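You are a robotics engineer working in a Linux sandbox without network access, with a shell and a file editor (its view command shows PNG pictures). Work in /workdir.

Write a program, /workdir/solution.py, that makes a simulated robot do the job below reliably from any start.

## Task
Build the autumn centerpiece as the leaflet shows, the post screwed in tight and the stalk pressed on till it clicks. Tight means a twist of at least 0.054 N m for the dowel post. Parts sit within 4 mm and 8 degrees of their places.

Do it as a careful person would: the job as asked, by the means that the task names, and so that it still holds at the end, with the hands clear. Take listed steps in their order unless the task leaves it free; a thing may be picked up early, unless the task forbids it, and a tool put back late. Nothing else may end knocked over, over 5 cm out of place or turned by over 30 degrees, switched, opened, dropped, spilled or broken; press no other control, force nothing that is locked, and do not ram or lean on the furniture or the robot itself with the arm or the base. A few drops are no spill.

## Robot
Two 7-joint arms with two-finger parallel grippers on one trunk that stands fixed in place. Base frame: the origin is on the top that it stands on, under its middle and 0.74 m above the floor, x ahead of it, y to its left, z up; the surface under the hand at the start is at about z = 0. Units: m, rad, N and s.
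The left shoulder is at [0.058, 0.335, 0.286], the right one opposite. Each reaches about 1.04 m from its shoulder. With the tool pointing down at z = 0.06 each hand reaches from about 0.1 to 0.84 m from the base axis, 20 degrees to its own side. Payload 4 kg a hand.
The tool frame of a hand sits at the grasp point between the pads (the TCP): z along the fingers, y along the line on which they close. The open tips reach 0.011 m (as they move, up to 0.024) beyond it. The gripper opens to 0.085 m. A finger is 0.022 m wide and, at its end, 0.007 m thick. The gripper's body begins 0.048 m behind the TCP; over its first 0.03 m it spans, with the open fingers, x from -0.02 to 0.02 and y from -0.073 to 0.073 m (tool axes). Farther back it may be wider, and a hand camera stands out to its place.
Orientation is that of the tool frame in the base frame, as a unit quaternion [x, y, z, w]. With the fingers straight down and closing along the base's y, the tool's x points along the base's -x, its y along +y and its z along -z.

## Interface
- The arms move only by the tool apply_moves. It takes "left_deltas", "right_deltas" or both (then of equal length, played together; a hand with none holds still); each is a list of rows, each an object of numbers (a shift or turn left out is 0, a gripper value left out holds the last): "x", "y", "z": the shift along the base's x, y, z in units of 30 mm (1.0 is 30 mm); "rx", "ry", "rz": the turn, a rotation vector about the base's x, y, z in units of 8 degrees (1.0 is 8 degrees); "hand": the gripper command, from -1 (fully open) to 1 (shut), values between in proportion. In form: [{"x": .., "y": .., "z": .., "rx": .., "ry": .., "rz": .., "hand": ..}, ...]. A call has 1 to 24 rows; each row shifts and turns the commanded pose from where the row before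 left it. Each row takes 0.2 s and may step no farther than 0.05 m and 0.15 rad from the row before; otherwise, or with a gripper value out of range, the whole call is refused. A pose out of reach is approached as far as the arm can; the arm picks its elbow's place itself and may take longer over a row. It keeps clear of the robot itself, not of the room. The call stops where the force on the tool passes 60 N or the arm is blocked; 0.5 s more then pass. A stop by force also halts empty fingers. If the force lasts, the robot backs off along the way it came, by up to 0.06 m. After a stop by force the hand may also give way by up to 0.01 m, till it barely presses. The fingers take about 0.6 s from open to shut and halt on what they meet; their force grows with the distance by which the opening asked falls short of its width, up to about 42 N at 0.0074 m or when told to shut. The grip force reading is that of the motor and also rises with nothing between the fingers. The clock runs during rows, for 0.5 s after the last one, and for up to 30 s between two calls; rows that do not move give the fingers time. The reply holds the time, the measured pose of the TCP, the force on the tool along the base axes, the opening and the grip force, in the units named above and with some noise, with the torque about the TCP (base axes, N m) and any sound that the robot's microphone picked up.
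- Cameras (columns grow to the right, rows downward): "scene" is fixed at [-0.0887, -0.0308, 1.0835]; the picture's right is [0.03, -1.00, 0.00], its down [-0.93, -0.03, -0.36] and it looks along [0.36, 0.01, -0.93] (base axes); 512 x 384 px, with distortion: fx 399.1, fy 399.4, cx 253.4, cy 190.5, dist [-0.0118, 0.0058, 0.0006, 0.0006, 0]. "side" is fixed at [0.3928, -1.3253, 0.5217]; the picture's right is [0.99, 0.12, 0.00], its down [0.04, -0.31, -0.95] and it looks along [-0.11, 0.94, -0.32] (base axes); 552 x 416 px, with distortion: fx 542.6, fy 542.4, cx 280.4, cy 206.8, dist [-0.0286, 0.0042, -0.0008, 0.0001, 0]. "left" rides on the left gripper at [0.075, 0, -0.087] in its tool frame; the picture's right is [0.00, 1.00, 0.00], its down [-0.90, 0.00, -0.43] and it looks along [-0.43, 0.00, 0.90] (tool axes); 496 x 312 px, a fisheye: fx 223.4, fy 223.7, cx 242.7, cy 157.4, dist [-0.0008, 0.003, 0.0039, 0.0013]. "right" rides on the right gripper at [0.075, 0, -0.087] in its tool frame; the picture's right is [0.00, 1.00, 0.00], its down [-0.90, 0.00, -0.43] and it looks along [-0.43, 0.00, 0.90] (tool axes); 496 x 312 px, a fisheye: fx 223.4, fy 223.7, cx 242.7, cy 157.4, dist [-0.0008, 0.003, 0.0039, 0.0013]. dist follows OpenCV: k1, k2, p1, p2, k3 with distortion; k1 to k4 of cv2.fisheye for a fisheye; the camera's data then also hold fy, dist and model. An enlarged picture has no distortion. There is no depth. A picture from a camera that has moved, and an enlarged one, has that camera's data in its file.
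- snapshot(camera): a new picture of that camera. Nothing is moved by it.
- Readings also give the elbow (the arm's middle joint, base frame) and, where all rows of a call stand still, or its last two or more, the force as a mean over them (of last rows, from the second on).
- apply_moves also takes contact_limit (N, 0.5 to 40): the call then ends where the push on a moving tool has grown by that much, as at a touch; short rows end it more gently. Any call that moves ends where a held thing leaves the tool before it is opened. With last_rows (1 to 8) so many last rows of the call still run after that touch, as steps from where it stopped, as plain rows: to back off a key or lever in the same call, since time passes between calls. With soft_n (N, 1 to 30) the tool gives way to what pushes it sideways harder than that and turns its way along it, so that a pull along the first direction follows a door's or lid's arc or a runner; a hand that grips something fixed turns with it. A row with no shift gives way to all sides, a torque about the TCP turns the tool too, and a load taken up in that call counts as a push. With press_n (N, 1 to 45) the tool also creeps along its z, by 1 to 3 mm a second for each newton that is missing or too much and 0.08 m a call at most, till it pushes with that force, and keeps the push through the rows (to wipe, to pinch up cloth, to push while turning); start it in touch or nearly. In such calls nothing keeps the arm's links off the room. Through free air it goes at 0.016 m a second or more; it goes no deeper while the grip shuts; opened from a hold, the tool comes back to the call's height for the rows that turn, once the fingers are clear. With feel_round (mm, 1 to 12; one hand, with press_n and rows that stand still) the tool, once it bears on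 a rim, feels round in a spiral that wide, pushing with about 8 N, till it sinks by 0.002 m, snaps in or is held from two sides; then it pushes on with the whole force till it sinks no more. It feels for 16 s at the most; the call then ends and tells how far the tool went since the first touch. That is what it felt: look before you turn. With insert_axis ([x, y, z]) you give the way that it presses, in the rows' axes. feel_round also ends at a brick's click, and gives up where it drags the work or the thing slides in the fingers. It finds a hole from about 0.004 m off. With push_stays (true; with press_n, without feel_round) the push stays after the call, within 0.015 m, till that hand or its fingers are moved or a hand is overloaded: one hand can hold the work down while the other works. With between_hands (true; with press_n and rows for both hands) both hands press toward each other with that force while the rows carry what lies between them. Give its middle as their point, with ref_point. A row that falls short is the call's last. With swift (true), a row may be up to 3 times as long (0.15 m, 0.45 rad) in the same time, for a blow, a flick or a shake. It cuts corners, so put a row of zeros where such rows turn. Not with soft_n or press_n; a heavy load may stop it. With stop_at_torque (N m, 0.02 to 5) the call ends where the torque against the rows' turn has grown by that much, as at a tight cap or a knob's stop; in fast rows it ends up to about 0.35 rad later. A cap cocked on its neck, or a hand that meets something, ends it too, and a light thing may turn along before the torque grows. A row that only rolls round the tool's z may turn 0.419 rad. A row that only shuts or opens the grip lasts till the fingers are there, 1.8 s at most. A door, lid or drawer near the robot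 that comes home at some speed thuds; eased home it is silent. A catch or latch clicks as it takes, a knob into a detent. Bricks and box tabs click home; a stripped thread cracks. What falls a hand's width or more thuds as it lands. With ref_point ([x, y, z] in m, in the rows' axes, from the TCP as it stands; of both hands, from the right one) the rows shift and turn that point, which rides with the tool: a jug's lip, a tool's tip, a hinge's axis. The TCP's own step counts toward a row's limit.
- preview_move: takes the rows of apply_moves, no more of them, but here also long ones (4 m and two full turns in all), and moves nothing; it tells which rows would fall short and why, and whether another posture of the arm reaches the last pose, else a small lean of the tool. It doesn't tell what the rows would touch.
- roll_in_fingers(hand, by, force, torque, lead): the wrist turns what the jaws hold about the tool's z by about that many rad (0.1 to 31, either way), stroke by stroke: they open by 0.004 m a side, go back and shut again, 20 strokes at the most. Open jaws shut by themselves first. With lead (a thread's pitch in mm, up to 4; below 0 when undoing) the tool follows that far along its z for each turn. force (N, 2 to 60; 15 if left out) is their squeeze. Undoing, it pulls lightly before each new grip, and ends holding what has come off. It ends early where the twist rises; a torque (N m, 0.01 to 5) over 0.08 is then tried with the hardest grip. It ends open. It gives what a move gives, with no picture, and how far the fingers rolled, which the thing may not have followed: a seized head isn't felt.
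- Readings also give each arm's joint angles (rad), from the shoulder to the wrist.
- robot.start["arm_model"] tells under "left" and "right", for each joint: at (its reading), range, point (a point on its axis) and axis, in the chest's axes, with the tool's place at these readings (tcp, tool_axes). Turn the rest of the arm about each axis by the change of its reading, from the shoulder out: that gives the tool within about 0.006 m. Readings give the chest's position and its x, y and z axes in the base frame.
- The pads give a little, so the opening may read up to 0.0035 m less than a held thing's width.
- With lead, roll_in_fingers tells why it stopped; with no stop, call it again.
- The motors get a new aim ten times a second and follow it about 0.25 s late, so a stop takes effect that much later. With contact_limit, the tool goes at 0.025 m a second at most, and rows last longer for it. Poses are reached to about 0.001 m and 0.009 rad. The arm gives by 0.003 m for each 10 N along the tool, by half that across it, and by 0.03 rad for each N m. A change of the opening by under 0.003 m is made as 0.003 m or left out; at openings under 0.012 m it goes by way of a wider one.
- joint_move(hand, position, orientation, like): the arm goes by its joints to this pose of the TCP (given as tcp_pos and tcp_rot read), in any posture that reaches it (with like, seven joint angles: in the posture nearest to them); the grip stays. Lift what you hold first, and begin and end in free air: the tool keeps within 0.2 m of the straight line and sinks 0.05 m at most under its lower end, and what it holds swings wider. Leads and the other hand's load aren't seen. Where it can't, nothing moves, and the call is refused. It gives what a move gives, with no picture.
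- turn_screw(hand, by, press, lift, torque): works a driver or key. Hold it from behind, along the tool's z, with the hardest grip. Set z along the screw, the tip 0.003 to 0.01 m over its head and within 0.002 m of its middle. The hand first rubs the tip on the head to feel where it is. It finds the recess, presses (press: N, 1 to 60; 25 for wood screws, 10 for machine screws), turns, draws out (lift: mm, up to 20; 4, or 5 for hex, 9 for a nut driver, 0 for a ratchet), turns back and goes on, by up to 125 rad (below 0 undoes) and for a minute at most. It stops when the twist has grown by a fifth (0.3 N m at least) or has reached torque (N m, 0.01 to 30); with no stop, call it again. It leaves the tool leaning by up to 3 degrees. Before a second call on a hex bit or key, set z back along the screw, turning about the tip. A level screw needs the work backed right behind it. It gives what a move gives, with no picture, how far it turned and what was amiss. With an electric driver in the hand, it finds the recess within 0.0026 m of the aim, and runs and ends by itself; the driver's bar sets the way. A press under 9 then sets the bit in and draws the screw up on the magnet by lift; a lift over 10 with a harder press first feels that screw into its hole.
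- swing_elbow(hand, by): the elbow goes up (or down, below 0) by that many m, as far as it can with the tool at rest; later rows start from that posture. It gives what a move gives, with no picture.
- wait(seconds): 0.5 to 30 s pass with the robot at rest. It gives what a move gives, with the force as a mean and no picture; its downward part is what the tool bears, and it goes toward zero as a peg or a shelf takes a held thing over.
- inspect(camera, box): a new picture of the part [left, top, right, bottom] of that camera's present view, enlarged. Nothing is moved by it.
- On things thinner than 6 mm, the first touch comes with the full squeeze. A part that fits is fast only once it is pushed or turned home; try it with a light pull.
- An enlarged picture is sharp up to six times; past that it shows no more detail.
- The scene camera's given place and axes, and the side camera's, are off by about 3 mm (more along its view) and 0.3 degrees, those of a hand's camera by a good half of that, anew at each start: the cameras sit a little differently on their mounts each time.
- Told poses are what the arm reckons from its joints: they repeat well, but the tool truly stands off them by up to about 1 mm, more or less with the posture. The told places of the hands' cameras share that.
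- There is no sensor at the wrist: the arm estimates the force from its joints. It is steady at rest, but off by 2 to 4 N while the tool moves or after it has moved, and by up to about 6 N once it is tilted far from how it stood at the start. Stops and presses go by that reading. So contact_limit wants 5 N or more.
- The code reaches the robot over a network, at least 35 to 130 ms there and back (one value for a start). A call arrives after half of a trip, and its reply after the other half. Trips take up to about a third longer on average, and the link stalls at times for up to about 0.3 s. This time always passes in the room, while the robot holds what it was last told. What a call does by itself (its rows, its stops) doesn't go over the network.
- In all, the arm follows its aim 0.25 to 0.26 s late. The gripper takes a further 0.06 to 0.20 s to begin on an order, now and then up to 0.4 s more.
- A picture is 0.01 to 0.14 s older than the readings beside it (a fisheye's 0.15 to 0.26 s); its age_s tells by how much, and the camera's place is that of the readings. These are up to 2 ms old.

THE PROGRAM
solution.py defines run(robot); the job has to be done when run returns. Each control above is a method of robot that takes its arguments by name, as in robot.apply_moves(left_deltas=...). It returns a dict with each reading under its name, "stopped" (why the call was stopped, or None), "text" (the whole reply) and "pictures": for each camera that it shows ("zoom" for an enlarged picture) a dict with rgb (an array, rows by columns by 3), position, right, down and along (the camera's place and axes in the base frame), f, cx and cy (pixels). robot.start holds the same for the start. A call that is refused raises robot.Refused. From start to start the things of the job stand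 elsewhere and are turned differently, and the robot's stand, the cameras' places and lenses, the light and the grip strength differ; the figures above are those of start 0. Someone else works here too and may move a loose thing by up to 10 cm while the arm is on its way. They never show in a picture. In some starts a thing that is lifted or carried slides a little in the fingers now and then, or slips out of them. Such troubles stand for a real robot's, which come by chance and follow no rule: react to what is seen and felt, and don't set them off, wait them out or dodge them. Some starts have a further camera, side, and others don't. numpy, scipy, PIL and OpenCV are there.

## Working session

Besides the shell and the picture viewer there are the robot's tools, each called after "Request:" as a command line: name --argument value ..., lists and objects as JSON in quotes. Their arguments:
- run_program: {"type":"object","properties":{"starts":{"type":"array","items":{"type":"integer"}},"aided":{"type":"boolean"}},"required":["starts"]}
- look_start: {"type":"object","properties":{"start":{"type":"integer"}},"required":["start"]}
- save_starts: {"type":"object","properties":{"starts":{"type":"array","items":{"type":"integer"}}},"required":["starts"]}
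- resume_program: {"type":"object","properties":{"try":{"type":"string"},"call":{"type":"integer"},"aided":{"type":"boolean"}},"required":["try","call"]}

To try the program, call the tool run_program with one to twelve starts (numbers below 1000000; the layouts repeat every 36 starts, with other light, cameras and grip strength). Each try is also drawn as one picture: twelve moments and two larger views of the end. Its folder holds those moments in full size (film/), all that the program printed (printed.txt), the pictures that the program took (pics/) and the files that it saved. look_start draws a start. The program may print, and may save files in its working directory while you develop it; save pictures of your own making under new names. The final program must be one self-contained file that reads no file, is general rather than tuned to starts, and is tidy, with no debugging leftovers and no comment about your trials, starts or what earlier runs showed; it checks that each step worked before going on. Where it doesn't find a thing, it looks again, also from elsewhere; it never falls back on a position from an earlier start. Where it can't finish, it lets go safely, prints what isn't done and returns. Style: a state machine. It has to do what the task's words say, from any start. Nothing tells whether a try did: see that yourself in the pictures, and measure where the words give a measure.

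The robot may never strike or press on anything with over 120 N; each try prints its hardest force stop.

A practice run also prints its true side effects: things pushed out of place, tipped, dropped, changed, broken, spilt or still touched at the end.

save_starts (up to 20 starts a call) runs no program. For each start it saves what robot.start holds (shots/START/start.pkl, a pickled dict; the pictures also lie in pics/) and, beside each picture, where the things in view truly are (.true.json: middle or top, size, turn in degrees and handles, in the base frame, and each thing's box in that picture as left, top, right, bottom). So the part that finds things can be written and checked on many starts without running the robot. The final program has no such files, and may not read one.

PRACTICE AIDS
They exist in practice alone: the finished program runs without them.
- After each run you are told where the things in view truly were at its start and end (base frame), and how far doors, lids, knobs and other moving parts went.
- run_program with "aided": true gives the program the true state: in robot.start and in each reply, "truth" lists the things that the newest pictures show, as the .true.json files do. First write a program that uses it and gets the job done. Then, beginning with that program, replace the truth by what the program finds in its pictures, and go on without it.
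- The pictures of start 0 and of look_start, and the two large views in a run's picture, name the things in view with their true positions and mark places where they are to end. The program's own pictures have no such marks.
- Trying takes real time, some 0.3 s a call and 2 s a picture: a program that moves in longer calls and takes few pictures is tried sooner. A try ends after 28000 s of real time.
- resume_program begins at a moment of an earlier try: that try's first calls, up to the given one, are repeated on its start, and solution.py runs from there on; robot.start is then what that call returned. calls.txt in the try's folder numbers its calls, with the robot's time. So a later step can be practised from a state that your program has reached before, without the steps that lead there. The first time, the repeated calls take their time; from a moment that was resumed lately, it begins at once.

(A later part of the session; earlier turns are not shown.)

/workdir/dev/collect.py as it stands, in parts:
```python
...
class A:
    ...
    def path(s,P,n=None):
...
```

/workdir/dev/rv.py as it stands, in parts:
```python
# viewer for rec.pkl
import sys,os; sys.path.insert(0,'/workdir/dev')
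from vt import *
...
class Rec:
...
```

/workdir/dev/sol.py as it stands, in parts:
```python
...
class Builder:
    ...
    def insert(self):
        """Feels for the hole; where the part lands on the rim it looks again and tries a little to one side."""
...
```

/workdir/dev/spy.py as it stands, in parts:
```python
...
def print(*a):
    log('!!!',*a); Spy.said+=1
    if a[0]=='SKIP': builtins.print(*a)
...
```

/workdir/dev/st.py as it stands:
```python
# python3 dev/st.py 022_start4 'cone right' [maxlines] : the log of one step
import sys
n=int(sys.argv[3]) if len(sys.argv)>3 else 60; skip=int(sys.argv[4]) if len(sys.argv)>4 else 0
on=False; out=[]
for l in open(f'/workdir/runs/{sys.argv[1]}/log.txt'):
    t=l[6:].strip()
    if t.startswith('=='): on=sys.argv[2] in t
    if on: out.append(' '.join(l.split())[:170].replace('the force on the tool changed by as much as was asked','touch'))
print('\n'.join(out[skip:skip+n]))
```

Request:
run_program --starts '[17,18,22,23,9,36,37,38,40,41,43,44]' --aided true

```text
start 17: the program ran to its end; ended at 1773 s after 957 calls; force stops 0; side effects: none; picture: runs/025_start17/film.png
truly, at the start (base frame, m): centerpiece plank middle [0.242, -0.048, 0.016], turned 21.0 degrees; large wooden leaf middle [0.345, 0.191, 0.021], turned -90.0 degrees; orange wooden pumpkin middle [0.135, 0.125, 0.021], turned 49.0 degrees; small wooden leaf middle [0.347, -0.321, 0.021], turned -90.0 degrees; lilac wooden pumpkin middle [0.152, -0.242, 0.018], turned -120.0 degrees; cream wooden pumpkin middle [0.44, 0.16, 0.023], turned -90.0 degrees; candle holder middle [0.252, 0.23, 0.025], turned -90.0 degrees; dinner candle middle [0.445, 0.302, 0.063], turned -90.0 degrees; pegged pine cone middle [0.366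, 0.334, 0.044], turned 12.0 degrees; candle holder middle [0.368, -0.525, 0.017], turned -178.0 degrees; dinner candle middle [0.445, -0.43, 0.063], turned -90.0 degrees; pegged pine cone middle [0.499, -0.343, 0.035], turned 75.0 degrees; red silk dahlia middle [0.123, 0.223, 0.031], turned 6.0 degrees; yellow silk dahlia middle [0.05, -0.422, 0.031], turned 41.0 degrees; pink silk dahlia middle [0.242, -0.435, 0.04], turned -31.0 degrees; dowel post middle [0.445, 0.23, 0.078], turned -90.0 degrees
truly, at the end (base frame, m): centerpiece plank middle [0.242, -0.047, 0.016], turned 21.0 degrees; large wooden leaf middle [0.237, -0.033, 0.033], turned -159.0 degrees; orange wooden pumpkin middle [0.237, -0.034, 0.057], turned -9.0 degrees; small wooden leaf middle [0.237, -0.034, 0.08], turned 21.0 degrees; lilac wooden pumpkin middle [0.237, -0.032, 0.1], turned -118.0 degrees; cream wooden pumpkin middle [0.237, -0.033, 0.132], turned -129.0 degrees; candle holder middle [0.363, -0.002, 0.037], turned -76.0 degrees; dinner candle middle [0.122, -0.091, 0.089], turned -152.0 degrees; pegged pine cone middle [0.164, -0.042, 0.048], turned -34.0 degrees; candle holder middle [0.123, -0.092, 0.037], turned 139.0 degrees; dinner candle middle [0.38, -0.18, 0.054], turned -11.0 degrees; pegged pine cone middle [0.298, 0.008, 0.048], turned 112.0 degrees; red silk dahlia middle [0.2, -0.106, 0.046], turned -101.0 degrees; yellow silk dahlia middle [0.259, -0.091, 0.046], turned 85.0 degrees; pink silk dahlia middle [0.313, -0.063, 0.046], turned 12.0 degrees; dowel post middle [0.237, -0.033, 0.09], turned -121.0 degrees
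SKIP candle at holder right

start 18: the program ran to its end; ended at 1736 s after 933 calls; force stops 0; side effects: none; picture: runs/025_start18/film.png
truly, at the start (base frame, m): centerpiece plank middle [0.308, -0.213, 0.016], turned 145.0 degrees; large wooden leaf middle [0.345, 0.091, 0.021], turned -90.0 degrees; orange wooden pumpkin middle [0.258, 0.06, 0.03], turned -90.0 degrees; small wooden leaf middle [0.347, -0.421, 0.021], turned -90.0 degrees; lilac wooden pumpkin middle [0.102, -0.44, 0.018], turned -89.0 degrees; cream wooden pumpkin middle [0.455, 0.075, 0.023], turned 53.0 degrees; candle holder middle [0.252, 0.13, 0.025], turned -90.0 degrees; dinner candle middle [0.445, 0.202, 0.063], turned -90.0 degrees; pegged pine cone middle [0.307, 0.211, 0.044], turned -98.0 degrees; candle holder middle [0.308, -0.544, 0.025], turned 60.0 degrees; dinner candle middle [0.445, -0.53, 0.063], turned -90.0 degrees; pegged pine cone middle [0.442, -0.581, 0.044], turned -69.0 degrees; red silk dahlia middle [0.116, 0.032, 0.031], turned 25.0 degrees; yellow silk dahlia middle [0.035, -0.489, 0.031], turned 31.0 degrees; pink silk dahlia middle [0.131, -0.63, 0.031], turned 31.0 degrees; dowel post middle [0.445, 0.13, 0.078], turned -90.0 degrees
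truly, at the end (base frame, m): centerpiece plank middle [0.308, -0.213, 0.016], turned 145.0 degrees; large wooden leaf middle [0.301, -0.226, 0.033], turned 147.0 degrees; orange wooden pumpkin middle [0.3, -0.226, 0.057], turned 146.0 degrees; small wooden leaf middle [0.299, -0.226, 0.08], turned -34.0 degrees; lilac wooden pumpkin middle [0.3, -0.226, 0.1], turned -76.0 degrees; cream wooden pumpkin middle [0.3, -0.225, 0.132], turned -76.0 degrees; candle holder middle [0.414, -0.286, 0.037], turned 93.0 degrees; dinner candle middle [0.204, -0.14, 0.089], turned 153.0 degrees; pegged pine cone middle [0.349, -0.281, 0.048], turned -89.0 degrees; candle holder middle [0.203, -0.14, 0.037], turned 114.0 degrees; dinner candle middle [0.414, -0.286, 0.089], turned -57.0 degrees; pegged pine cone middle [0.231, -0.198, 0.048], turned 12.0 degrees; red silk dahlia middle [0.38, -0.215, 0.046], turned 65.0 degrees; yellow silk dahlia middle [0.335, -0.175, 0.046], turned 177.0 degrees; pink silk dahlia middle [0.282, -0.147, 0.046], turned -176.0 degrees; dowel post middle [0.3, -0.226, 0.09], turned -107.0 degrees

start 22: the program ran to its end; ended at 1603 s after 890 calls; force stops 0; side effects: none; picture: runs/025_start22/film.png
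truly, at the start (base frame, m): centerpiece plank middle [0.319, -0.168, 0.016], turned -122.0 degrees; large wooden leaf middle [0.345, 0.091, 0.021], turned -90.0 degrees; orange wooden pumpkin middle [0.258, 0.06, 0.03], turned -90.0 degrees; small wooden leaf middle [0.347, -0.421, 0.021], turned -90.0 degrees; lilac wooden pumpkin middle [0.112, -0.46, 0.018], turned -17.0 degrees; cream wooden pumpkin middle [0.544, 0.133, 0.014], turned -96.0 degrees; candle holder middle [0.101, 0.063, 0.016], turned 166.0 degrees; dinner candle middle [0.445, 0.202, 0.063], turned -90.0 degrees; pegged pine cone middle [0.55, 0.064, 0.035], turned 123.0 degrees; candle holder middle [0.378, -0.585, 0.025], turned -36.0 degrees; dinner candle middle [0.445, -0.53, 0.063], turned -90.0 degrees; pegged pine cone middle [0.428, -0.476, 0.044], turned -74.0 degrees; red silk dahlia middle [0.255, 0.202, 0.04], turned -90.0 degrees; yellow silk dahlia middle [0.15, -0.578, 0.031], turned -149.0 degrees; pink silk dahlia middle [0.252, -0.555, 0.04], turned -90.0 degrees; dowel post middle [0.445, 0.13, 0.078], turned -90.0 degrees
truly, at the end (base frame, m): centerpiece plank middle [0.319, -0.168, 0.016], turned -122.0 degrees; large wooden leaf middle [0.332, -0.174, 0.033], turned -122.0 degrees; orange wooden pumpkin middle [0.332, -0.176, 0.057], turned -79.0 degrees; small wooden leaf middle [0.332, -0.175, 0.08], turned -123.0 degrees; lilac wooden pumpkin middle [0.332, -0.176, 0.1], turned 136.0 degrees; cream wooden pumpkin middle [0.332, -0.176, 0.132], turned -109.0 degrees; candle holder middle [0.388, -0.059, 0.037], turned -144.0 degrees; dinner candle middle [0.388, -0.06, 0.089], turned -122.0 degrees; pegged pine cone middle [0.384, -0.124, 0.048], turned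 90.0 degrees; candle holder middle [0.251, -0.276, 0.037], turned 50.0 degrees; dinner candle middle [0.251, -0.275, 0.089], turned 17.0 degrees; pegged pine cone middle [0.307, -0.245, 0.048], turned 119.0 degrees; red silk dahlia middle [0.317, -0.096, 0.046], turned 20.0 degrees; yellow silk dahlia middle [0.279, -0.143, 0.046], turned 125.0 degrees; pink silk dahlia middle [0.252, -0.196, 0.046], turned 36.0 degrees; dowel post middle [0.332, -0.176, 0.09], turned -123.0 degrees

start 23: the program ran to its end; ended at 1638 s after 897 calls; force stops 0; side effects: none; picture: runs/025_start23/film.png
truly, at the start (base frame, m): centerpiece plank middle [0.198, -0.086, 0.016], turned -86.0 degrees; large wooden leaf middle [0.295, 0.191, 0.021], turned -90.0 degrees; orange wooden pumpkin middle [0.184, 0.141, 0.03], turned 32.0 degrees; small wooden leaf middle [0.297, -0.321, 0.021], turned -90.0 degrees; lilac wooden pumpkin middle [0.2, -0.308, 0.027], turned -90.0 degrees; cream wooden pumpkin middle [0.409, 0.175, 0.023], turned 7.0 degrees; candle holder middle [0.202, 0.23, 0.025], turned -90.0 degrees; dinner candle middle [0.395, 0.302, 0.063], turned -90.0 degrees; pegged pine cone middle [0.333, 0.298, 0.044], turned 131.0 degrees; candle holder middle [0.413, -0.476, 0.025], turned -7.0 degrees; dinner candle middle [0.395, -0.43, 0.063], turned -90.0 degrees; pegged pine cone middle [0.448, -0.343, 0.035], turned -155.0 degrees; red silk dahlia middle [0.205, 0.302, 0.04], turned -90.0 degrees; yellow silk dahlia middle [0.162, -0.378, 0.04], turned 41.0 degrees; pink silk dahlia middle [0.15, -0.47, 0.031], turned 156.0 degrees; dowel post middle [0.395, 0.23, 0.078], turned -90.0 degrees
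truly, at the end (base frame, m): centerpiece plank middle [0.199, -0.086, 0.016], turned -86.0 degrees; large wooden leaf middle [0.214, -0.083, 0.033], turned -87.0 degrees; orange wooden pumpkin middle [0.215, -0.084, 0.057], turned 61.0 degrees; small wooden leaf middle [0.214, -0.084, 0.08], turned -88.0 degrees; lilac wooden pumpkin middle [0.214, -0.084, 0.1], turned -20.0 degrees; cream wooden pumpkin middle [0.214, -0.085, 0.132], turned -30.0 degrees; candle holder middle [0.191, 0.041, 0.037], turned -86.0 degrees; dinner candle middle [0.191, 0.041, 0.089], turned -155.0 degrees; pegged pine cone middle [0.227, -0.012, 0.048], turned -170.0 degrees; candle holder middle [0.208, -0.213, 0.037], turned 122.0 degrees; dinner candle middle [0.208, -0.213, 0.089], turned -4.0 degrees; pegged pine cone middle [0.236, -0.155, 0.048], turned -150.0 degrees; red silk dahlia middle [0.156, -0.029, 0.046], turned 162.0 degrees; yellow silk dahlia middle [0.153, -0.089, 0.046], turned -120.0 degrees; pink silk dahlia middle [0.163, -0.148, 0.046], turned -20.0 degrees; dowel post middle [0.214, -0.085, 0.09], turned -86.0 degrees

start 9: the program ran to its end; ended at 1400 s after 764 calls; force stops 0; side effects: none; picture: runs/025_start9/film.png
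truly, at the start (base frame, m): centerpiece plank middle [0.319, -0.185, 0.016], turned 95.0 degrees; large wooden leaf middle [0.345, 0.091, 0.021], turned -90.0 degrees; orange wooden pumpkin middle [0.2, 0.025, 0.026], turned -106.0 degrees; small wooden leaf middle [0.347, -0.421, 0.021], turned -90.0 degrees; lilac wooden pumpkin middle [0.136, -0.417, 0.018], turned 138.0 degrees; cream wooden pumpkin middle [0.415, 0.06, 0.023], turned -91.0 degrees; candle holder middle [0.252, 0.13, 0.025], turned -90.0 degrees; dinner candle middle [0.445, 0.202, 0.063], turned -90.0 degrees; pegged pine cone middle [0.342, 0.231, 0.044], turned -64.0 degrees; candle holder middle [0.36, -0.533, 0.025], turned 100.0 degrees; dinner candle middle [0.445, -0.53, 0.063], turned -90.0 degrees; pegged pine cone middle [0.461, -0.469, 0.044], turned -22.0 degrees; red silk dahlia middle [0.255, 0.202, 0.04], turned -90.0 degrees; yellow silk dahlia middle [0.063, -0.541, 0.031], turned 156.0 degrees; pink silk dahlia middle [0.158, -0.544, 0.031], turned -116.0 degrees; dowel post middle [0.445, 0.13, 0.078], turned -90.0 degrees
truly, at the end (base frame, m): centerpiece plank middle [0.319, -0.185, 0.016], turned 95.0 degrees; large wooden leaf middle [0.304, -0.186, 0.033], turned -86.0 degrees; orange wooden pumpkin middle [0.304, -0.186, 0.057], turned -84.0 degrees; small wooden leaf middle [0.304, -0.186, 0.08], turned 94.0 degrees; lilac wooden pumpkin middle [0.304, -0.186, 0.1], turned 10.0 degrees; cream wooden pumpkin middle [0.304, -0.186, 0.132], turned -125.0 degrees; candle holder middle [0.309, -0.057, 0.037], turned 50.0 degrees; dinner candle middle [0.309, -0.057, 0.089], turned -122.0 degrees; pegged pine cone middle [0.293, -0.259, 0.048], turned -134.0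 degrees; candle holder middle [0.331, -0.313, 0.037], turned 166.0 degrees; dinner candle middle [0.331, -0.313, 0.089], turned -47.0 degrees; pegged pine cone middle [0.281, -0.116, 0.048], turned -105.0 degrees; red silk dahlia middle [0.364, -0.242, 0.046], turned -25.0 degrees; yellow silk dahlia middle [0.366, -0.181, 0.046], turned -101.0 degrees; pink silk dahlia middle [0.354, -0.121, 0.046], turned 54.0 degrees; dowel post middle [0.304, -0.186, 0.09], turned -121.0 degrees

start 36: the program ran to its end; ended at 1409 s after 775 calls; force stops 0; side effects: none; picture: runs/025_start36/film.png
truly, at the start (base frame, m): centerpiece plank middle [0.257, -0.006, 0.016], turned 28.0 degrees; large wooden leaf middle [0.345, 0.241, 0.021], turned -90.0 degrees; orange wooden pumpkin middle [0.107, 0.228, 0.021], turned 102.0 degrees; small wooden leaf middle [0.347, -0.271, 0.021], turned -90.0 degrees; lilac wooden pumpkin middle [0.107, -0.205, 0.018], turned -77.0 degrees; cream wooden pumpkin middle [0.505, 0.321, 0.017], turned -126.0 degrees; candle holder middle [0.252, 0.28, 0.025], turned -90.0 degrees; dinner candle middle [0.445, 0.352, 0.063], turned -90.0 degrees; pegged pine cone middle [0.39, 0.341, 0.044], turned 11.0 degrees; candle holder middle [0.33, -0.48, 0.017], turned -176.0 degrees; dinner candle middle [0.445, -0.38, 0.063], turned -90.0 degrees; pegged pine cone middle [0.472, -0.302, 0.044], turned 93.0 degrees; red silk dahlia middle [0.255, 0.352, 0.04], turned -90.0 degrees; yellow silk dahlia middle [0.237, -0.344, 0.04], turned 77.0 degrees; pink silk dahlia middle [0.098, -0.474, 0.031], turned 90.0 degrees; dowel post middle [0.445, 0.28, 0.078], turned -90.0 degrees
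truly, at the end (base frame, m): centerpiece plank middle [0.256, -0.005, 0.016], turned 28.0 degrees; large wooden leaf middle [0.25, 0.009, 0.033], turned -152.0 degrees; orange wooden pumpkin middle [0.249, 0.008, 0.057], turned -163.0 degrees; small wooden leaf middle [0.248, 0.008, 0.08], turned 27.0 degrees; lilac wooden pumpkin middle [0.249, 0.008, 0.1], turned -116.0 degrees; cream wooden pumpkin middle [0.249, 0.008, 0.132], turned 167.0 degrees; candle holder middle [0.37, 0.054, 0.037], turned -55.0 degrees; dinner candle middle [0.37, 0.053, 0.089], turned -122.0 degrees; pegged pine cone middle [0.305, 0.057, 0.048], turned 174.0 degrees; candle holder middle [0.143, -0.064, 0.037], turned 138.0 degrees; dinner candle middle [0.143, -0.063, 0.089], turned -40.0 degrees; pegged pine cone middle [0.178, -0.01, 0.048], turned 173.0 degrees; red silk dahlia middle [0.221, -0.069, 0.046], turned 155.0 degrees; yellow silk dahlia middle [0.278, -0.046, 0.046], turned 22.0 degrees; pink silk dahlia middle [0.327, -0.013, 0.046], turned -144.0 degrees; dowel post middle [0.249, 0.008, 0.09], turned -115.0 degrees

start 37: the program ran to its end; ended at 1677 s after 879 calls; force stops 0; side effects: none; picture: runs/025_start37/film.png
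truly, at the start (base frame, m): centerpiece plank middle [0.35, -0.132, 0.016], turned 67.0 degrees; large wooden leaf middle [0.345, 0.141, 0.021], turned -90.0 degrees; orange wooden pumpkin middle [0.079, 0.075, 0.021], turned 15.0 degrees; small wooden leaf middle [0.347, -0.371, 0.021], turned -90.0 degrees; lilac wooden pumpkin middle [0.249, -0.384, 0.027], turned -126.0 degrees; cream wooden pumpkin middle [0.421, 0.076, 0.023], turned 103.0 degrees; candle holder middle [0.165, 0.065, 0.016], turned -168.0 degrees; dinner candle middle [0.445, 0.252, 0.063], turned -90.0 degrees; pegged pine cone middle [0.347, 0.252, 0.044], turned -90.0 degrees; candle holder middle [0.362, -0.529, 0.025], turned 125.0 degrees; dinner candle middle [0.445, -0.48, 0.063], turned -90.0 degrees; pegged pine cone middle [0.425, -0.347, 0.044], turned 110.0 degrees; red silk dahlia middle [0.255, 0.252, 0.04], turned -90.0 degrees; yellow silk dahlia middle [0.106, -0.47, 0.031], turned 157.0 degrees; pink silk dahlia middle [0.249, -0.524, 0.04], turned -66.0 degrees; dowel post middle [0.445, 0.18, 0.078], turned -90.0 degrees
truly, at the end (base frame, m): centerpiece plank middle [0.349, -0.132, 0.016], turned 67.0 degrees; large wooden leaf middle [0.336, -0.125, 0.033], turned -113.0 degrees; orange wooden pumpkin middle [0.335, -0.126, 0.057], turned 61.0 degrees; small wooden leaf middle [0.336, -0.125, 0.08], turned -113.0 degrees; lilac wooden pumpkin middle [0.336, -0.125, 0.1], turned 80.0 degrees; cream wooden pumpkin middle [0.335, -0.126, 0.132], turned 49.0 degrees; candle holder middle [0.299, -0.249, 0.037], turned 94.0 degrees; dinner candle middle [0.4, -0.013, 0.089], turned -136.0 degrees; pegged pine cone middle [0.348, -0.053, 0.048], turned 83.0 degrees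; candle holder middle [0.4, -0.014, 0.037], turned -48.0 degrees; dinner candle middle [0.299, -0.25, 0.089], turned -38.0 degrees; pegged pine cone middle [0.292, -0.186, 0.048], turned 87.0 degrees; red silk dahlia middle [0.363, -0.203, 0.046], turned 165.0 degrees; yellow silk dahlia middle [0.393, -0.15, 0.046], turned -152.0 degrees; pink silk dahlia middle [0.41, -0.093, 0.046], turned 69.0 degrees; dowel post middle [0.335, -0.126, 0.09], turned 53.0 degrees

start 38: the program ran to its end; ended at 1728 s after 941 calls; force stops 0; side effects: none; picture: runs/025_start38/film.png
truly, at the start (base frame, m): centerpiece plank middle [0.282, 0.016, 0.016], turned -98.0 degrees; large wooden leaf middle [0.345, 0.291, 0.021], turned -90.0 degrees; orange wooden pumpkin middle [0.243, 0.243, 0.03], turned 86.0 degrees; small wooden leaf middle [0.347, -0.221, 0.021], turned -90.0 degrees; lilac wooden pumpkin middle [0.093, -0.167, 0.018], turned -104.0 degrees; cream wooden pumpkin middle [0.392, 0.38, 0.023], turned -17.0 degrees; candle holder middle [0.252, 0.33, 0.025], turned -90.0 degrees; dinner candle middle [0.445, 0.402, 0.063], turned -90.0 degrees; pegged pine cone middle [0.318, 0.408, 0.044], turned -19.0 degrees; candle holder middle [0.518, -0.37, 0.017], turned 91.0 degrees; dinner candle middle [0.445, -0.33, 0.063], turned -90.0 degrees; pegged pine cone middle [0.412, -0.264, 0.044], turned -155.0 degrees; red silk dahlia middle [0.141, 0.207, 0.031], turned 148.0 degrees; yellow silk dahlia middle [0.146, -0.387, 0.031], turned 158.0 degrees; pink silk dahlia middle [0.178, -0.281, 0.031], turned -82.0 degrees; dowel post middle [0.445, 0.33, 0.078], turned -90.0 degrees
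truly, at the end (base frame, m): centerpiece plank middle [0.282, 0.016, 0.016], turned -98.0 degrees; large wooden leaf middle [0.297, 0.013, 0.033], turned 82.0 degrees; orange wooden pumpkin middle [0.297, 0.015, 0.057], turned 64.0 degrees; small wooden leaf middle [0.297, 0.013, 0.08], turned 82.0 degrees; lilac wooden pumpkin middle [0.298, 0.014, 0.1], turned -91.0 degrees; cream wooden pumpkin middle [0.297, 0.014, 0.132], turned -75.0 degrees; candle holder middle [0.3, 0.143, 0.037], turned -135.0 degrees; dinner candle middle [0.3, 0.142, 0.089], turned -135.0 degrees; pegged pine cone middle [0.304, -0.059, 0.048], turned -167.0 degrees; candle holder middle [0.265, -0.11, 0.037], turned 109.0 degrees; dinner candle middle [0.265, -0.11, 0.089], turned -60.0 degrees; pegged pine cone middle [0.323, 0.083, 0.048], turned -155.0 degrees; red silk dahlia middle [0.25, 0.08, 0.046], turned -134.0 degrees; yellow silk dahlia middle [0.236, 0.013, 0.056], turned -18.0 degrees; pink silk dahlia middle [0.235, -0.038, 0.046], turned -171.0 degrees; dowel post middle [0.297, 0.014, 0.09], turned -140.0 degrees

start 40: the program ran to its end; ended at 1515 s after 818 calls; force stops 0; side effects: none; picture: runs/025_start40/film.png
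truly, at the start (base frame, m): centerpiece plank middle [0.226, -0.03, 0.016], turned -94.0 degrees; large wooden leaf middle [0.295, 0.241, 0.021], turned -90.0 degrees; orange wooden pumpkin middle [0.126, 0.196, 0.021], turned -119.0 degrees; small wooden leaf middle [0.297, -0.271, 0.021], turned -90.0 degrees; lilac wooden pumpkin middle [0.053, -0.218, 0.018], turned -72.0 degrees; cream wooden pumpkin middle [0.434, 0.228, 0.023], turned 116.0 degrees; candle holder middle [0.031, 0.168, 0.016], turned -89.0 degrees; dinner candle middle [0.395, 0.352, 0.063], turned -90.0 degrees; pegged pine cone middle [0.282, 0.384, 0.044], turned -91.0 degrees; candle holder middle [0.241, -0.272, 0.025], turned 96.0 degrees; dinner candle middle [0.395, -0.38, 0.063], turned -90.0 degrees; pegged pine cone middle [0.404, -0.317, 0.044], turned 62.0 degrees; red silk dahlia middle [0.209, 0.329, 0.04], turned -42.0 degrees; yellow silk dahlia middle [0.062, -0.478, 0.031], turned -49.0 degrees; pink silk dahlia middle [0.199, -0.432, 0.04], turned 4.0 degrees; dowel post middle [0.395, 0.28, 0.078], turned -90.0 degrees
truly, at the end (base frame, m): centerpiece plank middle [0.226, -0.03, 0.016], turned -94.0 degrees; large wooden leaf middle [0.241, -0.033, 0.033], turned 86.0 degrees; orange wooden pumpkin middle [0.242, -0.032, 0.057], turned 156.0 degrees; small wooden leaf middle [0.241, -0.031, 0.08], turned -93.0 degrees; lilac wooden pumpkin middle [0.241, -0.031, 0.1], turned -76.0 degrees; cream wooden pumpkin middle [0.242, -0.031, 0.132], turned 70.0 degrees; candle holder middle [0.236, 0.097, 0.037], turned -78.0 degrees; dinner candle middle [0.236, 0.097, 0.089], turned -146.0 degrees; pegged pine cone middle [0.263, 0.039, 0.048], turned 17.0 degrees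; candle holder middle [0.218, -0.158, 0.037], turned 121.0 degrees; dinner candle middle [0.218, -0.158, 0.089], turned -19.0 degrees; pegged pine cone middle [0.253, -0.104, 0.048], turned -93.0 degrees; red silk dahlia middle [0.19, 0.031, 0.046], turned 4.0 degrees; yellow silk dahlia middle [0.179, -0.027, 0.046], turned -149.0 degrees; pink silk dahlia middle [0.182, -0.088, 0.046], turned -170.0 degrees; dowel post middle [0.241, -0.032, 0.09], turned 121.0 degrees

start 41: the program ran to its end; ended at 1630 s after 848 calls; force stops 0; side effects: none; picture: runs/025_start41/film.png
truly, at the start (base frame, m): centerpiece plank middle [0.275, -0.075, 0.016], turned -90.0 degrees; large wooden leaf middle [0.345, 0.191, 0.021], turned -90.0 degrees; orange wooden pumpkin middle [0.119, 0.135, 0.021], turned 85.0 degrees; small wooden leaf middle [0.347, -0.321, 0.021], turned -90.0 degrees; lilac wooden pumpkin middle [0.149, -0.262, 0.018], turned 141.0 degrees; cream wooden pumpkin middle [0.431, 0.183, 0.023], turned 85.0 degrees; candle holder middle [0.247, 0.108, 0.02], turned 174.0 degrees; dinner candle middle [0.445, 0.302, 0.063], turned -90.0 degrees; pegged pine cone middle [0.347, 0.302, 0.044], turned -90.0 degrees; candle holder middle [0.521, -0.401, 0.017], turned -88.0 degrees; dinner candle middle [0.445, -0.43, 0.063], turned -90.0 degrees; pegged pine cone middle [0.26, -0.279, 0.044], turned -19.0 degrees; red silk dahlia middle [0.255, 0.302, 0.04], turned -90.0 degrees; yellow silk dahlia middle [0.18, -0.37, 0.031], turned -112.0 degrees; pink silk dahlia middle [0.134, -0.465, 0.031], turned -16.0 degrees; dowel post middle [0.445, 0.23, 0.078], turned -90.0 degrees
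truly, at the end (base frame, m): centerpiece plank middle [0.275, -0.075, 0.016], turned -90.0 degrees; large wooden leaf middle [0.29, -0.076, 0.033], turned 92.0 degrees; orange wooden pumpkin middle [0.29, -0.076, 0.057], turned -125.0 degrees; small wooden leaf middle [0.29, -0.074, 0.08], turned -90.0 degrees; lilac wooden pumpkin middle [0.29, -0.075, 0.1], turned -162.0 degrees; cream wooden pumpkin middle [0.29, -0.075, 0.132], turned 44.0 degrees; candle holder middle [0.275, 0.053, 0.037], turned 152.0 degrees; dinner candle middle [0.275, 0.053, 0.089], turned -128.0 degrees; pegged pine cone middle [0.307, -0.003, 0.048], turned 43.0 degrees; candle holder middle [0.276, -0.204, 0.037], turned -38.0 degrees; dinner candle middle [0.276, -0.204, 0.089], turned -26.0 degrees; pegged pine cone middle [0.307, -0.147, 0.048], turned -146.0 degrees; red silk dahlia middle [0.235, -0.015, 0.046], turned 0.0 degrees; yellow silk dahlia middle [0.228, -0.075, 0.046], turned 59.0 degrees; pink silk dahlia middle [0.235, -0.135, 0.046], turned -166.0 degrees; dowel post middle [0.29, -0.075, 0.09], turned -151.0 degrees

start 43: the program ran to its end; ended at 2090 s after 1237 calls; force stops 0; side effects: none; picture: runs/025_start43/film.png
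truly, at the start (base frame, m): centerpiece plank middle [0.295, 0.125, 0.016], turned -154.0 degrees; large wooden leaf middle [0.345, 0.391, 0.021], turned -90.0 degrees; orange wooden pumpkin middle [0.258, 0.36, 0.03], turned -90.0 degrees; small wooden leaf middle [0.347, -0.121, 0.021], turned -90.0 degrees; lilac wooden pumpkin middle [0.105, -0.093, 0.018], turned -44.0 degrees; cream wooden pumpkin middle [0.45, 0.306, 0.017], turned 27.0 degrees; candle holder middle [0.171, 0.371, 0.016], turned -170.0 degrees; dinner candle middle [0.445, 0.502, 0.063], turned -90.0 degrees; pegged pine cone middle [0.347, 0.502, 0.044], turned -90.0 degrees; candle holder middle [0.377, -0.28, 0.025], turned -17.0 degrees; dinner candle middle [0.445, -0.23, 0.063], turned -90.0 degrees; pegged pine cone middle [0.424, -0.101, 0.044], turned -25.0 degrees; red silk dahlia middle [0.26, 0.452, 0.04], turned -21.0 degrees; yellow silk dahlia middle [0.112, -0.239, 0.031], turned 16.0 degrees; pink silk dahlia middle [0.211, -0.322, 0.031], turned 100.0 degrees; dowel post middle [0.445, 0.43, 0.078], turned -90.0 degrees
truly, at the end (base frame, m): centerpiece plank middle [0.295, 0.125, 0.016], turned -154.0 degrees; large wooden leaf middle [0.302, 0.112, 0.033], turned -154.0 degrees; orange wooden pumpkin middle [0.301, 0.111, 0.057], turned -35.0 degrees; small wooden leaf middle [0.302, 0.111, 0.08], turned -154.0 degrees; lilac wooden pumpkin middle [0.302, 0.111, 0.1], turned -31.0 degrees; cream wooden pumpkin middle [0.301, 0.111, 0.132], turned -96.0 degrees; candle holder middle [0.409, 0.182, 0.037], turned -122.0 degrees; dinner candle middle [0.409, 0.182, 0.089], turned -139.0 degrees; pegged pine cone middle [0.244, 0.065, 0.048], turned 144.0 degrees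; candle holder middle [0.18, 0.069, 0.037], turned 43.0 degrees; dinner candle middle [0.18, 0.069, 0.089], turned -56.0 degrees; pegged pine cone middle [0.373, 0.128, 0.048], turned 31.0 degrees; red silk dahlia middle [0.331, 0.187, 0.046], turned -3.0 degrees; yellow silk dahlia middle [0.274, 0.167, 0.046], turned 64.0 degrees; pink silk dahlia middle [0.38, -0.019, 0.021], turned 78.0 degrees; dowel post middle [0.301, 0.111, 0.09], turned -144.0 degrees
SKIP pink dahlia at dahlia right

start 44: the program ran to its end; ended at 1625 s after 887 calls; force stops 0; side effects: none; picture: runs/025_start44/film.png
truly, at the start (base frame, m): centerpiece plank middle [0.3, -0.07, 0.016], turned -77.0 degrees; large wooden leaf middle [0.295, 0.191, 0.021], turned -90.0 degrees; orange wooden pumpkin middle [0.208, 0.16, 0.03], turned -90.0 degrees; small wooden leaf middle [0.297, -0.321, 0.021], turned -90.0 degrees; lilac wooden pumpkin middle [0.166, -0.304, 0.027], turned -94.0 degrees; cream wooden pumpkin middle [0.42, 0.174, 0.023], turned -156.0 degrees; candle holder middle [0.202, 0.23, 0.025], turned -90.0 degrees; dinner candle middle [0.395, 0.302, 0.063], turned -90.0 degrees; pegged pine cone middle [0.326, 0.285, 0.044], turned -10.0 degrees; candle holder middle [0.295, -0.458, 0.025], turned -90.0 degrees; dinner candle middle [0.395, -0.43, 0.063], turned -90.0 degrees; pegged pine cone middle [0.443, -0.495, 0.035], turned 124.0 degrees; red silk dahlia middle [0.042, 0.132, 0.031], turned -113.0 degrees; yellow silk dahlia middle [0.137, -0.44, 0.031], turned 124.0 degrees; pink silk dahlia middle [0.202, -0.455, 0.04], turned -90.0 degrees; dowel post middle [0.395, 0.23, 0.078], turned -90.0 degrees
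truly, at the end (base frame, m): centerpiece plank middle [0.3, -0.07, 0.016], turned -77.0 degrees; large wooden leaf middle [0.315, -0.065, 0.033], turned -76.0 degrees; orange wooden pumpkin middle [0.314, -0.066, 0.057], turned -174.0 degrees; small wooden leaf middle [0.314, -0.066, 0.08], turned -78.0 degrees; lilac wooden pumpkin middle [0.315, -0.067, 0.1], turned -180.0 degrees; cream wooden pumpkin middle [0.315, -0.067, 0.132], turned 160.0 degrees; candle holder middle [0.271, 0.054, 0.037], turned -85.0 degrees; dinner candle middle [0.271, 0.054, 0.089], turned -137.0 degrees; pegged pine cone middle [0.315, 0.008, 0.048], turned -130.0 degrees; candle holder middle [0.33, -0.195, 0.037], turned -83.0 degrees; dinner candle middle [0.331, -0.195, 0.089], turned -31.0 degrees; pegged pine cone middle [0.348, -0.133, 0.048], turned 114.0 degrees; red silk dahlia middle [0.246, -0.021, 0.046], turned 118.0 degrees; yellow silk dahlia middle [0.255, -0.08, 0.046], turned -51.0 degrees; pink silk dahlia middle [0.276, -0.138, 0.046], turned -63.0 degrees; dowel post middle [0.315, -0.066, 0.09], turned -110.0 degrees
```

```bash
cd /workdir && python3 dev/sum.py 025 | sed 's/carry: dropped on purpose/DROP/'
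```

```text
# 9 1400 END 0 real 2408
    lilac | DROP; ~pumpkin
    cone left | DROP; ~cone
    cone right | ~cone x10; carry: cannot be brought to its place in thi; DROP
# 17 1773 END 0 real 2776
    orange | ~pumpkin x2; grasp: has moved; locate: is not where it was; DROP
    lilac | DROP; ~pumpkin
    cone left | DROP; ~cone x7
    candle left | DROP; ~candle
    candle right | ~candle x18; DROP; grasp: has moved x2; lower: sticks on its way down x4; SKIP candle at holder right
# 18 1736 END 0 real 2747
    post | DROP; ~post x2
    large leaf | DROP; ~leaf
    orange | DROP; ~pumpkin
    cone left | DROP; ~cone
    cone right | ~cone x9
    holder left | DROP; ~holder
    holder right | ~holder x6
# 22 1603 END 0 real 2606
    stalk | DROP
    holder right | DROP; ~holder
    dahlia middle | DROP; ~dahlia x3; locate: is not where it was; carry: cannot be brought to its place in thi
    candle right | DROP; ~candle
# 23 1638 END 0 real 2534
    post | DROP; ~post x2
    orange | DROP; ~pumpkin
    cream | DROP; ~pumpkin
    stalk | DROP; insert: has turned in the fingers
    dahlia left | DROP; ~dahlia
# 36 1409 END 0 real 2345
    large leaf | DROP; ~leaf
    dahlia right | DROP; ~dahlia
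# 37 1676 END 0 real 2655
    post | DROP; ~post x2
    lilac | DROP; ~pumpkin
    stalk | DROP
    holder left | DROP; ~holder
    holder right | ~holder x9; grasp: the right arm fell short by 0.029 m
# 38 1728 END 0 real 2890
    small leaf | DROP; ~leaf
    cone left | DROP; ~cone x8
    cone right | ~cone x6
    dahlia left | DROP; ~dahlia x3; drag: lay where it could not be gripped; insert: has turned in the fingers
# 40 1515 END 0 real 2488
    post | DROP; ~post x2
    holder left | ~holder; grasp: has moved; locate: is not where it was
# 41 1630 END 0 real 2663
    large leaf | DROP; ~leaf
    dahlia right | DROP; ~dahlia x4; drag: lay where it could not be gripped; carry: cannot be brought to its place in thi
# 43 2090 END 0 real 3281
    cream | DROP; ~pumpkin
    stalk | DROP
    cone left | DROP; ~cone
    cone right | ~cone x7
    holder right | grasp: STOP: the held thing left the tool; DROP; ~holder
    dahlia right | DROP; ~dahlia; insert: has turned in the fingers; insert: does not go in x5; SKIP pink dahlia at dahlia right
    candle left | ~dahlia
# 44 1625 END 0 real 2611
    large leaf | DROP; ~leaf
    orange | DROP; ~pumpkin
    lilac | DROP; ~pumpkin
    cone left | carry: cannot be brought to its place in thi; ~cone; locate: is not where it was
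    dahlia right | DROP; ~dahlia
```

```bash
cd /workdir && python3 dev/st.py 025_start17 'candle at holder right' 200 | grep -v "~~\|guide\|recover" | cut -c1-140 | head -48; echo;  python3 dev/st.py 025_start43 'dahlia right' 200 | grep -v "recover" | cut -c1-140 | head -40
```

```text
1509 == candle at holder right #790 real 2470
1509 search #790
1513 == candle at holder right #793 real 2474
1535 locate candle pics [196, 197] 0.84(0.83)+0.75 err [-1.9 5.8 -1.7] tilt 90/90
1535 plan right tilt 90 price 6.8 w 21 cost 9.2+0.1 open 37 drop 0 #806
1567 load d[ 0.1 0.5 -0.4] 0.5deg candle pics [200] 0.62(0.62)+0.68 err [-2.2 7.0 -0.9] tilt 90/90
1576 DROPPED at [ 182.8 -137.0 138.8]
1576 !!! carry: dropped on purpose
1578 == candle at holder right #822 real 2546
1578 search #822
1585 == candle at holder right #826 real 2551
1594 locate candle pics [202, 203] 0.51(0.43)+0.85 err [-5.4 17.9 7.6] tilt 60/117
1594 plan right tilt -55 price 3.3 w 21 cost 6.9+0.1 open 30 drop 0 #835
1606 FAILED candle pics [205] 0.58(0.58)+0.83 err [-3.4 12.0 7.9] tilt 60/117
1606 !!! grasp: the candle has moved
1609 == candle at holder right #839 real 2580
1615 locate candle pics [206, 207] 0.47(0.41)+0.80 err [-4.7 16.3 6.4] tilt 62/117
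1615 plan right tilt -55 price 3.3 w 21 cost 7.7+0.1 open 30 drop 0 #847
1624 FAILED candle pics [209] 0.75(0.75)+0.75 err [-2.6 9.9 6.4] tilt 62/117
1624 !!! grasp: the candle has moved
1627 == candle at holder right #851 real 2599
1634 locate candle pics [210, 211] 0.68(0.60)+0.89 err [-2.2 7.1 2.0] tilt 62/117
1634 plan right tilt -55 price 5.1 w 21 cost 7.9+0.1 open 37 drop 0 #860
1650 load d[-0.4 -0.2 -0.4] 0.5deg candle pics [214] 0.79(0.79)+0.60 err [-1.7 6.4 2.7] tilt 63/117
1667 load d[ 0.2 -0.0 0.0] 0.1deg candle pics [217] 0.60(0.60)+0.12 err [-0.5 0.8 7.9] tilt 0/179
1671 load d[ 0.1 -0.1 0.0] 0.0deg candle pics [218] 0.57(0.57)+0.15 err [-0.2 1.0 7.4] tilt 0/180
1677 insert foot z 44.4 F [-0.8 1.0 0.1] w 20.4 #885
1680 apply_moves #887 stopped in row 5 (right hand): touch F [-1.4 1.1 0.3] z 132.2
1680 load d[0.0 0.0 0.0] 0.0deg candle pics [219] 0.38(0.38)+0.18 err [-0.4 1.1 16.8] tilt 1/179
1680 !!! lower: the candle sticks on its way down
1690 load d[-0.0 -0.1 -0.1] 0.0deg candle pics [222] 0.59(0.59)+0.11 err [-0.0 1.2 7.8] tilt 0/180
1695 load d[ 0.0 0.1 -0.1] 0.1deg candle pics [223] 0.56(0.56)+0.16 err [-0.1 0.5 7.5] tilt 0/180
1700 insert foot z 43.7 F [-1.9 0.8 -0.5] w 20.4 #904
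1703 apply_moves #906 stopped in row 5 (right hand): touch F [-2.2 0.3 -0.1] z 132.1
1703 load d[0.0 0.0 0.0] 0.0deg candle pics [224] 0.37(0.37)+0.18 err [ 0.2 0.3 17.3] tilt 1/179
1703 !!! lower: the candle sticks on its way down
1714 load d[-0.0 -0.1 -0.1] 0.1deg candle pics [227] 0.60(0.60)+0.11 err [-0.5 0.6 7.9] tilt 0/180
1718 load d[ 0.0 0.0 -0.1] 0.0deg candle pics [228] 0.57(0.57)+0.17 err [-0.4 0.7 8.0] tilt 0/180
1724 insert foot z 44.4 F [-1.2 0.2 -0.2] w 20.4 #924
1727 apply_moves #926 stopped in row 5 (right hand): touch F [-1.8 -1.0 0.7] z 131.9
1727 load d[0.0 0.0 0.0] 0.0deg candle pics [229] 0.38(0.38)+0.18 err [ 0.3 0.2 16.7] tilt 2/180
1727 !!! lower: the candle sticks on its way down
1737 load d[-0.3 -0.2 -0.5] 0.4deg candle pics [232] 0.58(0.58)+0.13 err [0.1 0.8 7.3] tilt 0/180
1742 load d[ 0.1 -0.0 -0.0] 0.0deg candle pics [233] 0.56(0.56)+0.17 err [-0.4 1.2 7.8] tilt 0/179
1747 insert foot z 43.1 F [ 0.5 1.4 -0.5] w 20.4 #943
1749 apply_moves #945 stopped in row 5 (right hand): touch F [0.4 1.0 1.5] z 131.8
1749 load d[0.0 0.0 0.0] 0.0deg candle pics [234] 0.37(0.37)+0.19 err [ 0.1 0.5 17.1] tilt 1/180
1749 !!! lower: the candle sticks on its way down

1442 == pink dahlia at dahlia right #746 real 2483
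1461 locate pink dahlia pics [182, 183] 1.26(1.26)+0.76 err [-1.0 -1.0 0.1] tilt 0/0
1461 plan right tilt 30 price 0.3 w 41 cost 0.4+0.1 open 52 drop 0 #758
1474 load d[ 0.0 -0.0 0.3] 0.1deg pink dahlia pics [186] 1.41(1.41)+0.35 err [-0.4 -0.4 -0.7] tilt 0/0
1484 apply_moves #770 heard: thud F [-1.2 -1.9 0.4] z 264.7
1486 DROPPED at [274.1 101.0 265.0]
1486 !!! carry: dropped on purpose
1489 == pink dahlia at dahlia right #773 real 2523
1489 search #773
1493 ~~ moved pink silk dahlia [ 210.0 -322.0 66.0] -> [304.0 46.0 28.0] tilt 0 31 yaw 100.0 -104.0
1493 == pink dahlia at dahlia right #777 real 2528
1510 locate pink dahlia pics [188, 189] 1.31(1.21)+0.80 err [-0.1 -0.6 -0.4] tilt 31/31
1510 plan right tilt 40 price 0.9 w 41 cost 3.3+0.2 open 52 drop 0 #788
1530 load d[-0.4 0.9 0.4] 1.1deg pink dahlia pics [192] 1.43(1.43)+0.73 err [ 0.2 0.1 -0.0] tilt 31/31
1556 guide plank pics [193, 194] 1.17(1.13)+0.21 err [ 0.2 -0.6 -0.6] tilt 0/0
1556 load d[-0.2 -0.0 0.6] 0.4deg pink dahlia pics [195] 1.36(1.36)+0.55 err [ 0.9 -0.3 -0.4] tilt 1/0
1560 load d[-0.1 0.0 -0.0] 0.1deg pink dahlia pics [196] 1.36(1.36)+0.59 err [ 0.6 -0.2 -0.4] tilt 0/1
1560 guide plank pics [193, 194, 196] 1.23(1.17)+0.23 err [ 0.0 -0.7 -0.6] tilt 0/0
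1566 apply_moves #818 stopped in row 14 (right hand): touch F [-1.8 -0.9 0.7] z 89.2
1566 load d[-3.8 -0.0 -0.6] 2.6deg pink dahlia pics [197] 1.44(1.44)+0.70 err [ 1.8 -0.1 2.0] tilt 3/0
1566 guide plank pics [193, 194, 197] 1.20(1.16)+0.23 err [ 0.0 -0.7 -0.5] tilt 0/0
1570 apply_moves #822 stopped in row 6 (right hand): touch F [-1.2 -2.1 1.9] z 91.7
1570 load d[-0.9 -0.0 3.1] 3.0deg pink dahlia pics [198] 1.39(1.39)+0.62 err [ 3.2 -0.8 -0.0] tilt 3/3
1570 guide plank pics [193, 194, 198] 1.16(1.13)+0.22 err [-0.3 -0.9 -0.5] tilt 0/0
1576 apply_moves #826 stopped in row 10 (right hand): touch F [-1.4 -2.2 2.7] z 92.1
1576 load d[-0.3 -0.1 0.3] 0.8deg pink dahlia pics [199] 1.38(1.38)+0.55 err [ 3.0 -0.1 -0.1] tilt 1/6
1576 guide plank pics [193, 194, 199] 1.19(1.17)+0.23 err [-0.2 -0.7 -0.5] tilt 0/0
1578 !!! insert: the pink dahlia has turned in the fingers
1586 guide plank pics [200, 201] 1.20(1.07)+0.26 err [-0.2 -0.5 -0.2] tilt 0/0
1586 load d[0.7 0.0 0.3] 0.4deg pink dahlia pics [202] 1.34(1.34)+0.49 err [ 3.5 -0.7 -0.7] tilt 0/7
1591 load d[-0.7 -0.0 -0.1] 0.3deg pink dahlia pics [203] 1.37(1.37)+0.64 err [ 3.0 0.0 -0.6] tilt 0/6
1591 guide plank pics [200, 201, 203] 1.27(1.17)+0.25 err [-0.6 -0.6 -0.1] tilt 0/0
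1596 apply_moves #844 stopped in row 13 (right hand): touch F [-1.8 -0.9 1.5] z 92.4
1596 load d[-0.4 -0.0 -0.1] 0.7deg pink dahlia pics [204] 1.39(1.39)+0.60 err [ 2.9 -0.0 0.2] tilt 0/7
1596 guide plank pics [200, 201, 204] 1.22(1.15)+0.25 err [-0.6 -0.7 0.0] tilt 0/0
1601 apply_moves #848 stopped in row 8 (right hand): touch F [-1.1 -1.5 0.8] z 92.2
1601 load d[-0.6 -0.0 0.1] 1.2deg pink dahlia pics [205] 1.39(1.39)+0.60 err [ 3.1 -0.1 0.3] tilt 2/7
1601 guide plank pics [200, 201, 205] 1.21(1.15)+0.22 err [-0.6 -0.6 -0.0] tilt 0/0
1606 apply_moves #852 stopped in row 10 (right hand): touch F [-1.8 -2.6 2.2] z 92.3
1606 load d[ 0.3 -0.0 -0.3] 0.2deg pink dahlia pics [206] 1.41(1.41)+0.55 err [3.1 0.4 0.2] tilt 0/9
```

```bash
cd /workdir && python3 dev/st.py 025_start38 'dahlia middle' 200 | tail -5 | cut -c1-140; python3 dev/st.py 025_start38 'dahlia left' 200 | grep -v "recover\|guide" | cut -c1-150 | head -50; cat > /tmp/a.py <<'E'
import sys; sys.path.insert(0,'/workdir/dev')
from rv import *
R=Rec('025_start38'); last=None
for n,v in R.pics.items():
    for t in v['truth'] or []:
        if t['name']=='yellow silk dahlia' and (last is None or np.linalg.norm(np.subtract(t['centre'],last))>0.002): last=t['centre']; print(n,v['state'],v['step'],t['centre'],t['tilt'])
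E
python3 /tmp/a.py | tail -5
```

```text
1192 load d[-0.1 0.0 0.4] 0.2deg yellow dahlia pics [150] 1.41(1.41)+0.50 err [ 1.6 -0.0 0.1] tilt 0/0
1192 guide plank pics [147, 148, 150] 1.10(1.01)+0.55 err [ 0.8 0.2 -1.1] tilt 0/0
1198 insert foot z 22.4 F [-0.2 -2.6 -0.9] w 40.3 #607
1201 lower foot z 14.5 F [-0.6 -2.6 6.3] w 40.3 #609
1203 check yellow dahlia pics [151] 1.36(1.36)+0.68 err [ 1.8 -0.9 -0.6] tilt 0/0
1203 == red dahlia at dahlia left #612 real 2326
1227 locate red dahlia pics [152, 153] 1.26(1.23)+0.83 err [-0.1 0.9 0.5] tilt 1/0
1227 plan left tilt 30 price 0.3 w 41 cost 0.5+0.3 open 52 drop 0 #625
1243 load d[-0.2 -0.6 0.2] 0.5deg red dahlia pics [156] 1.27(1.27)+0.61 err [0.1 0.6 0.7] tilt 0/0
1254 DROPPED at [306.2 79.1 150.1]
1254 !!! carry: dropped on purpose
1257 == red dahlia at dahlia left #640 real 2395
1257 search #640
1262 ~~ moved red silk dahlia [141.0 207.0 66.0] -> [228.0 46.0 62.0] tilt 0 180 yaw 148.0 -36.0
1314 == red dahlia at dahlia left #669 real 2437
1335 locate red dahlia pics [162, 163] 1.04(0.96)+0.57 err [ 5.9 6.4 -17.4] tilt 65/180
1335 plan left tilt 53 price 0.3 w 41 cost 0.5+0.3 open 52 drop 0 #680
1335 drag #680
1335 !!! drag: the red dahlia lay where it could not be gripped
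1349 == red dahlia at dahlia left #682 real 2474
1355 locate red dahlia pics [165, 166] 1.28(1.27)+0.43 err [-0.3 1.1 -3.1] tilt 180/180
1374 plan right stopover tilt -135 price 12.8 w 41 cost 15.8+7.4 open 52 drop 4 #695
1392 ~~ moved yellow silk dahlia [235.0 23.0 46.0] -> [236.0 13.0 55.0] tilt 0 19 yaw -14.0 -18.0
1392 load d[-1.2 0.7 -1.1] 1.1deg red dahlia pics [169] 1.22(1.22)+0.62 err [-0.3 0.7 -2.1] tilt 178/178
1404 load d[-0.7 -0.0 -0.4] 0.2deg red dahlia pics [170] 1.23(1.23)+0.77 err [-0.3 0.5 0.8] tilt 70/70
1404 set_down #710
1408 apply_moves #712 stopped in row 14 (right hand): touch F [ 0.5 -0.8 0.4] z 33.1
1408 leave #712
1411 == red dahlia at dahlia left #714 real 2536
1419 ~~ moved red silk dahlia [ 429.0 -134.0 57.0] -> [ 430.0 -134.0 13.0] tilt 70 70 yaw 49.0 49.0
1422 locate red dahlia pics [171, 172] 1.32(1.30)+0.72 err [-0.5 -0.6 -1.2] tilt 70/70
1422 plan right tilt 30 price 0.3 w 41 cost 2.4+0.1 open 52 drop 0 #724
1449 load d[ 1.3 2.6 -0.6] 3.3deg red dahlia pics [175] 1.41(1.41)+0.68 err [ 0.6 -1.1 -3.0] tilt 72/71
1466 load d[ 0.1 0.0 -0.2] 0.4deg red dahlia pics [178] 1.34(1.34)+0.54 err [ 0.0 -3.3 -1.7] tilt 0/1
1471 load d[ 0.3 0.0 -0.3] 0.5deg red dahlia pics [179] 1.36(1.36)+0.51 err [-0.0 -3.0 -0.9] tilt 0/2
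1476 apply_moves #755 stopped in row 12 (right hand): touch F [-0.5 -2.3 0.7] z 91.2
1476 load d[-3.6 -0.1 0.7] 4.8deg red dahlia pics [180] 1.35(1.35)+0.50 err [-0.3 -3.6 -0.5] tilt 5/2
1481 apply_moves #759 stopped in row 8 (right hand): touch F [-1.4 0.3 0.6] z 91.7
1481 load d[-1.4 -0.0 0.9] 2.4deg red dahlia pics [181] 1.37(1.37)+0.54 err [ 0.5 -4.6 -0.6] tilt 2/3
1482 !!! insert: the red dahlia has turned in the fingers
1490 load d[0.1 0.0 0.4] 0.1deg red dahlia pics [184] 1.39(1.39)+0.56 err [ 0.6 -4.2 -1.3] tilt 1/5
1495 load d[ 1.2 0.0 -0.4] 1.3deg red dahlia pics [185] 1.40(1.40)+0.57 err [ 0.4 -3.7 -1.3] tilt 1/5
1500 apply_moves #777 stopped in row 12 (right hand): touch F [-0.2 -1.6 1.7] z 91.8
1500 load d[ 0.1 -0.0 -0.5] 0.1deg red dahlia pics [186] 1.38(1.38)+0.57 err [ 0.4 -3.4 -0.7] tilt 0/4
1505 apply_moves #781 stopped in row 9 (right hand): touch F [-0.3 -1.6 0.7] z 91.7
1505 load d[-1.3 -0.0 0.5] 1.8deg red dahlia pics [187] 1.40(1.40)+0.59 err [ 0.1 -4.4 -0.7] tilt 2/4
1510 apply_moves #785 stopped in row 10 (right hand): touch F [ 0.7 -1.4 1.0] z 92.0
1510 load d[ 1.1 0.0 -0.5] 1.4deg red dahlia pics [188] 1.39(1.39)+0.56 err [ 0.5 -3.1 -0.5] tilt 1/6
1515 apply_moves #789 stopped in row 9 (right hand): touch F [-2.6 -0.5 0.9] z 91.7
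1515 load d[-1.4 -0.1 0.6] 1.8deg red dahlia pics [189] 1.42(1.42)+0.60 err [ 0.3 -4.1 -0.6] tilt 2/4
1520 apply_moves #793 stopped in row 10 (right hand): touch F [-0.4 -1.4 0.5] z 91.9
1520 load d[ 1.5 0.0 -0.7] 1.6deg red dahlia pics [190] 1.43(1.43)+0.61 err [ 0.6 -3.0 -0.5] tilt 2/6
1525 apply_moves #797 stopped in row 9 (right hand): touch F [-0.7 -0.6 0.9] z 91.9
1525 load d[-0.4 0.1 0.5] 0.5deg red dahlia pics [191] 1.40(1.40)+0.58 err [ 0.1 -4.1 -0.6] tilt 0/5
1530 apply_moves #801 stopped in row 11 (right hand): touch F [ 0.9 -1.4 -0.4] z 91.7
147 carry yellow dahlia at dahlia middle [0.254, 0.063, 0.082] 0
148 carry yellow dahlia at dahlia middle [0.219, -0.02, 0.085] 0
150 insert yellow dahlia at dahlia middle [0.236, 0.022, 0.076] 0
151 check yellow dahlia at dahlia middle [0.235, 0.023, 0.046] 0
169 grasp red dahlia at dahlia left [0.236, 0.013, 0.055] 19
```

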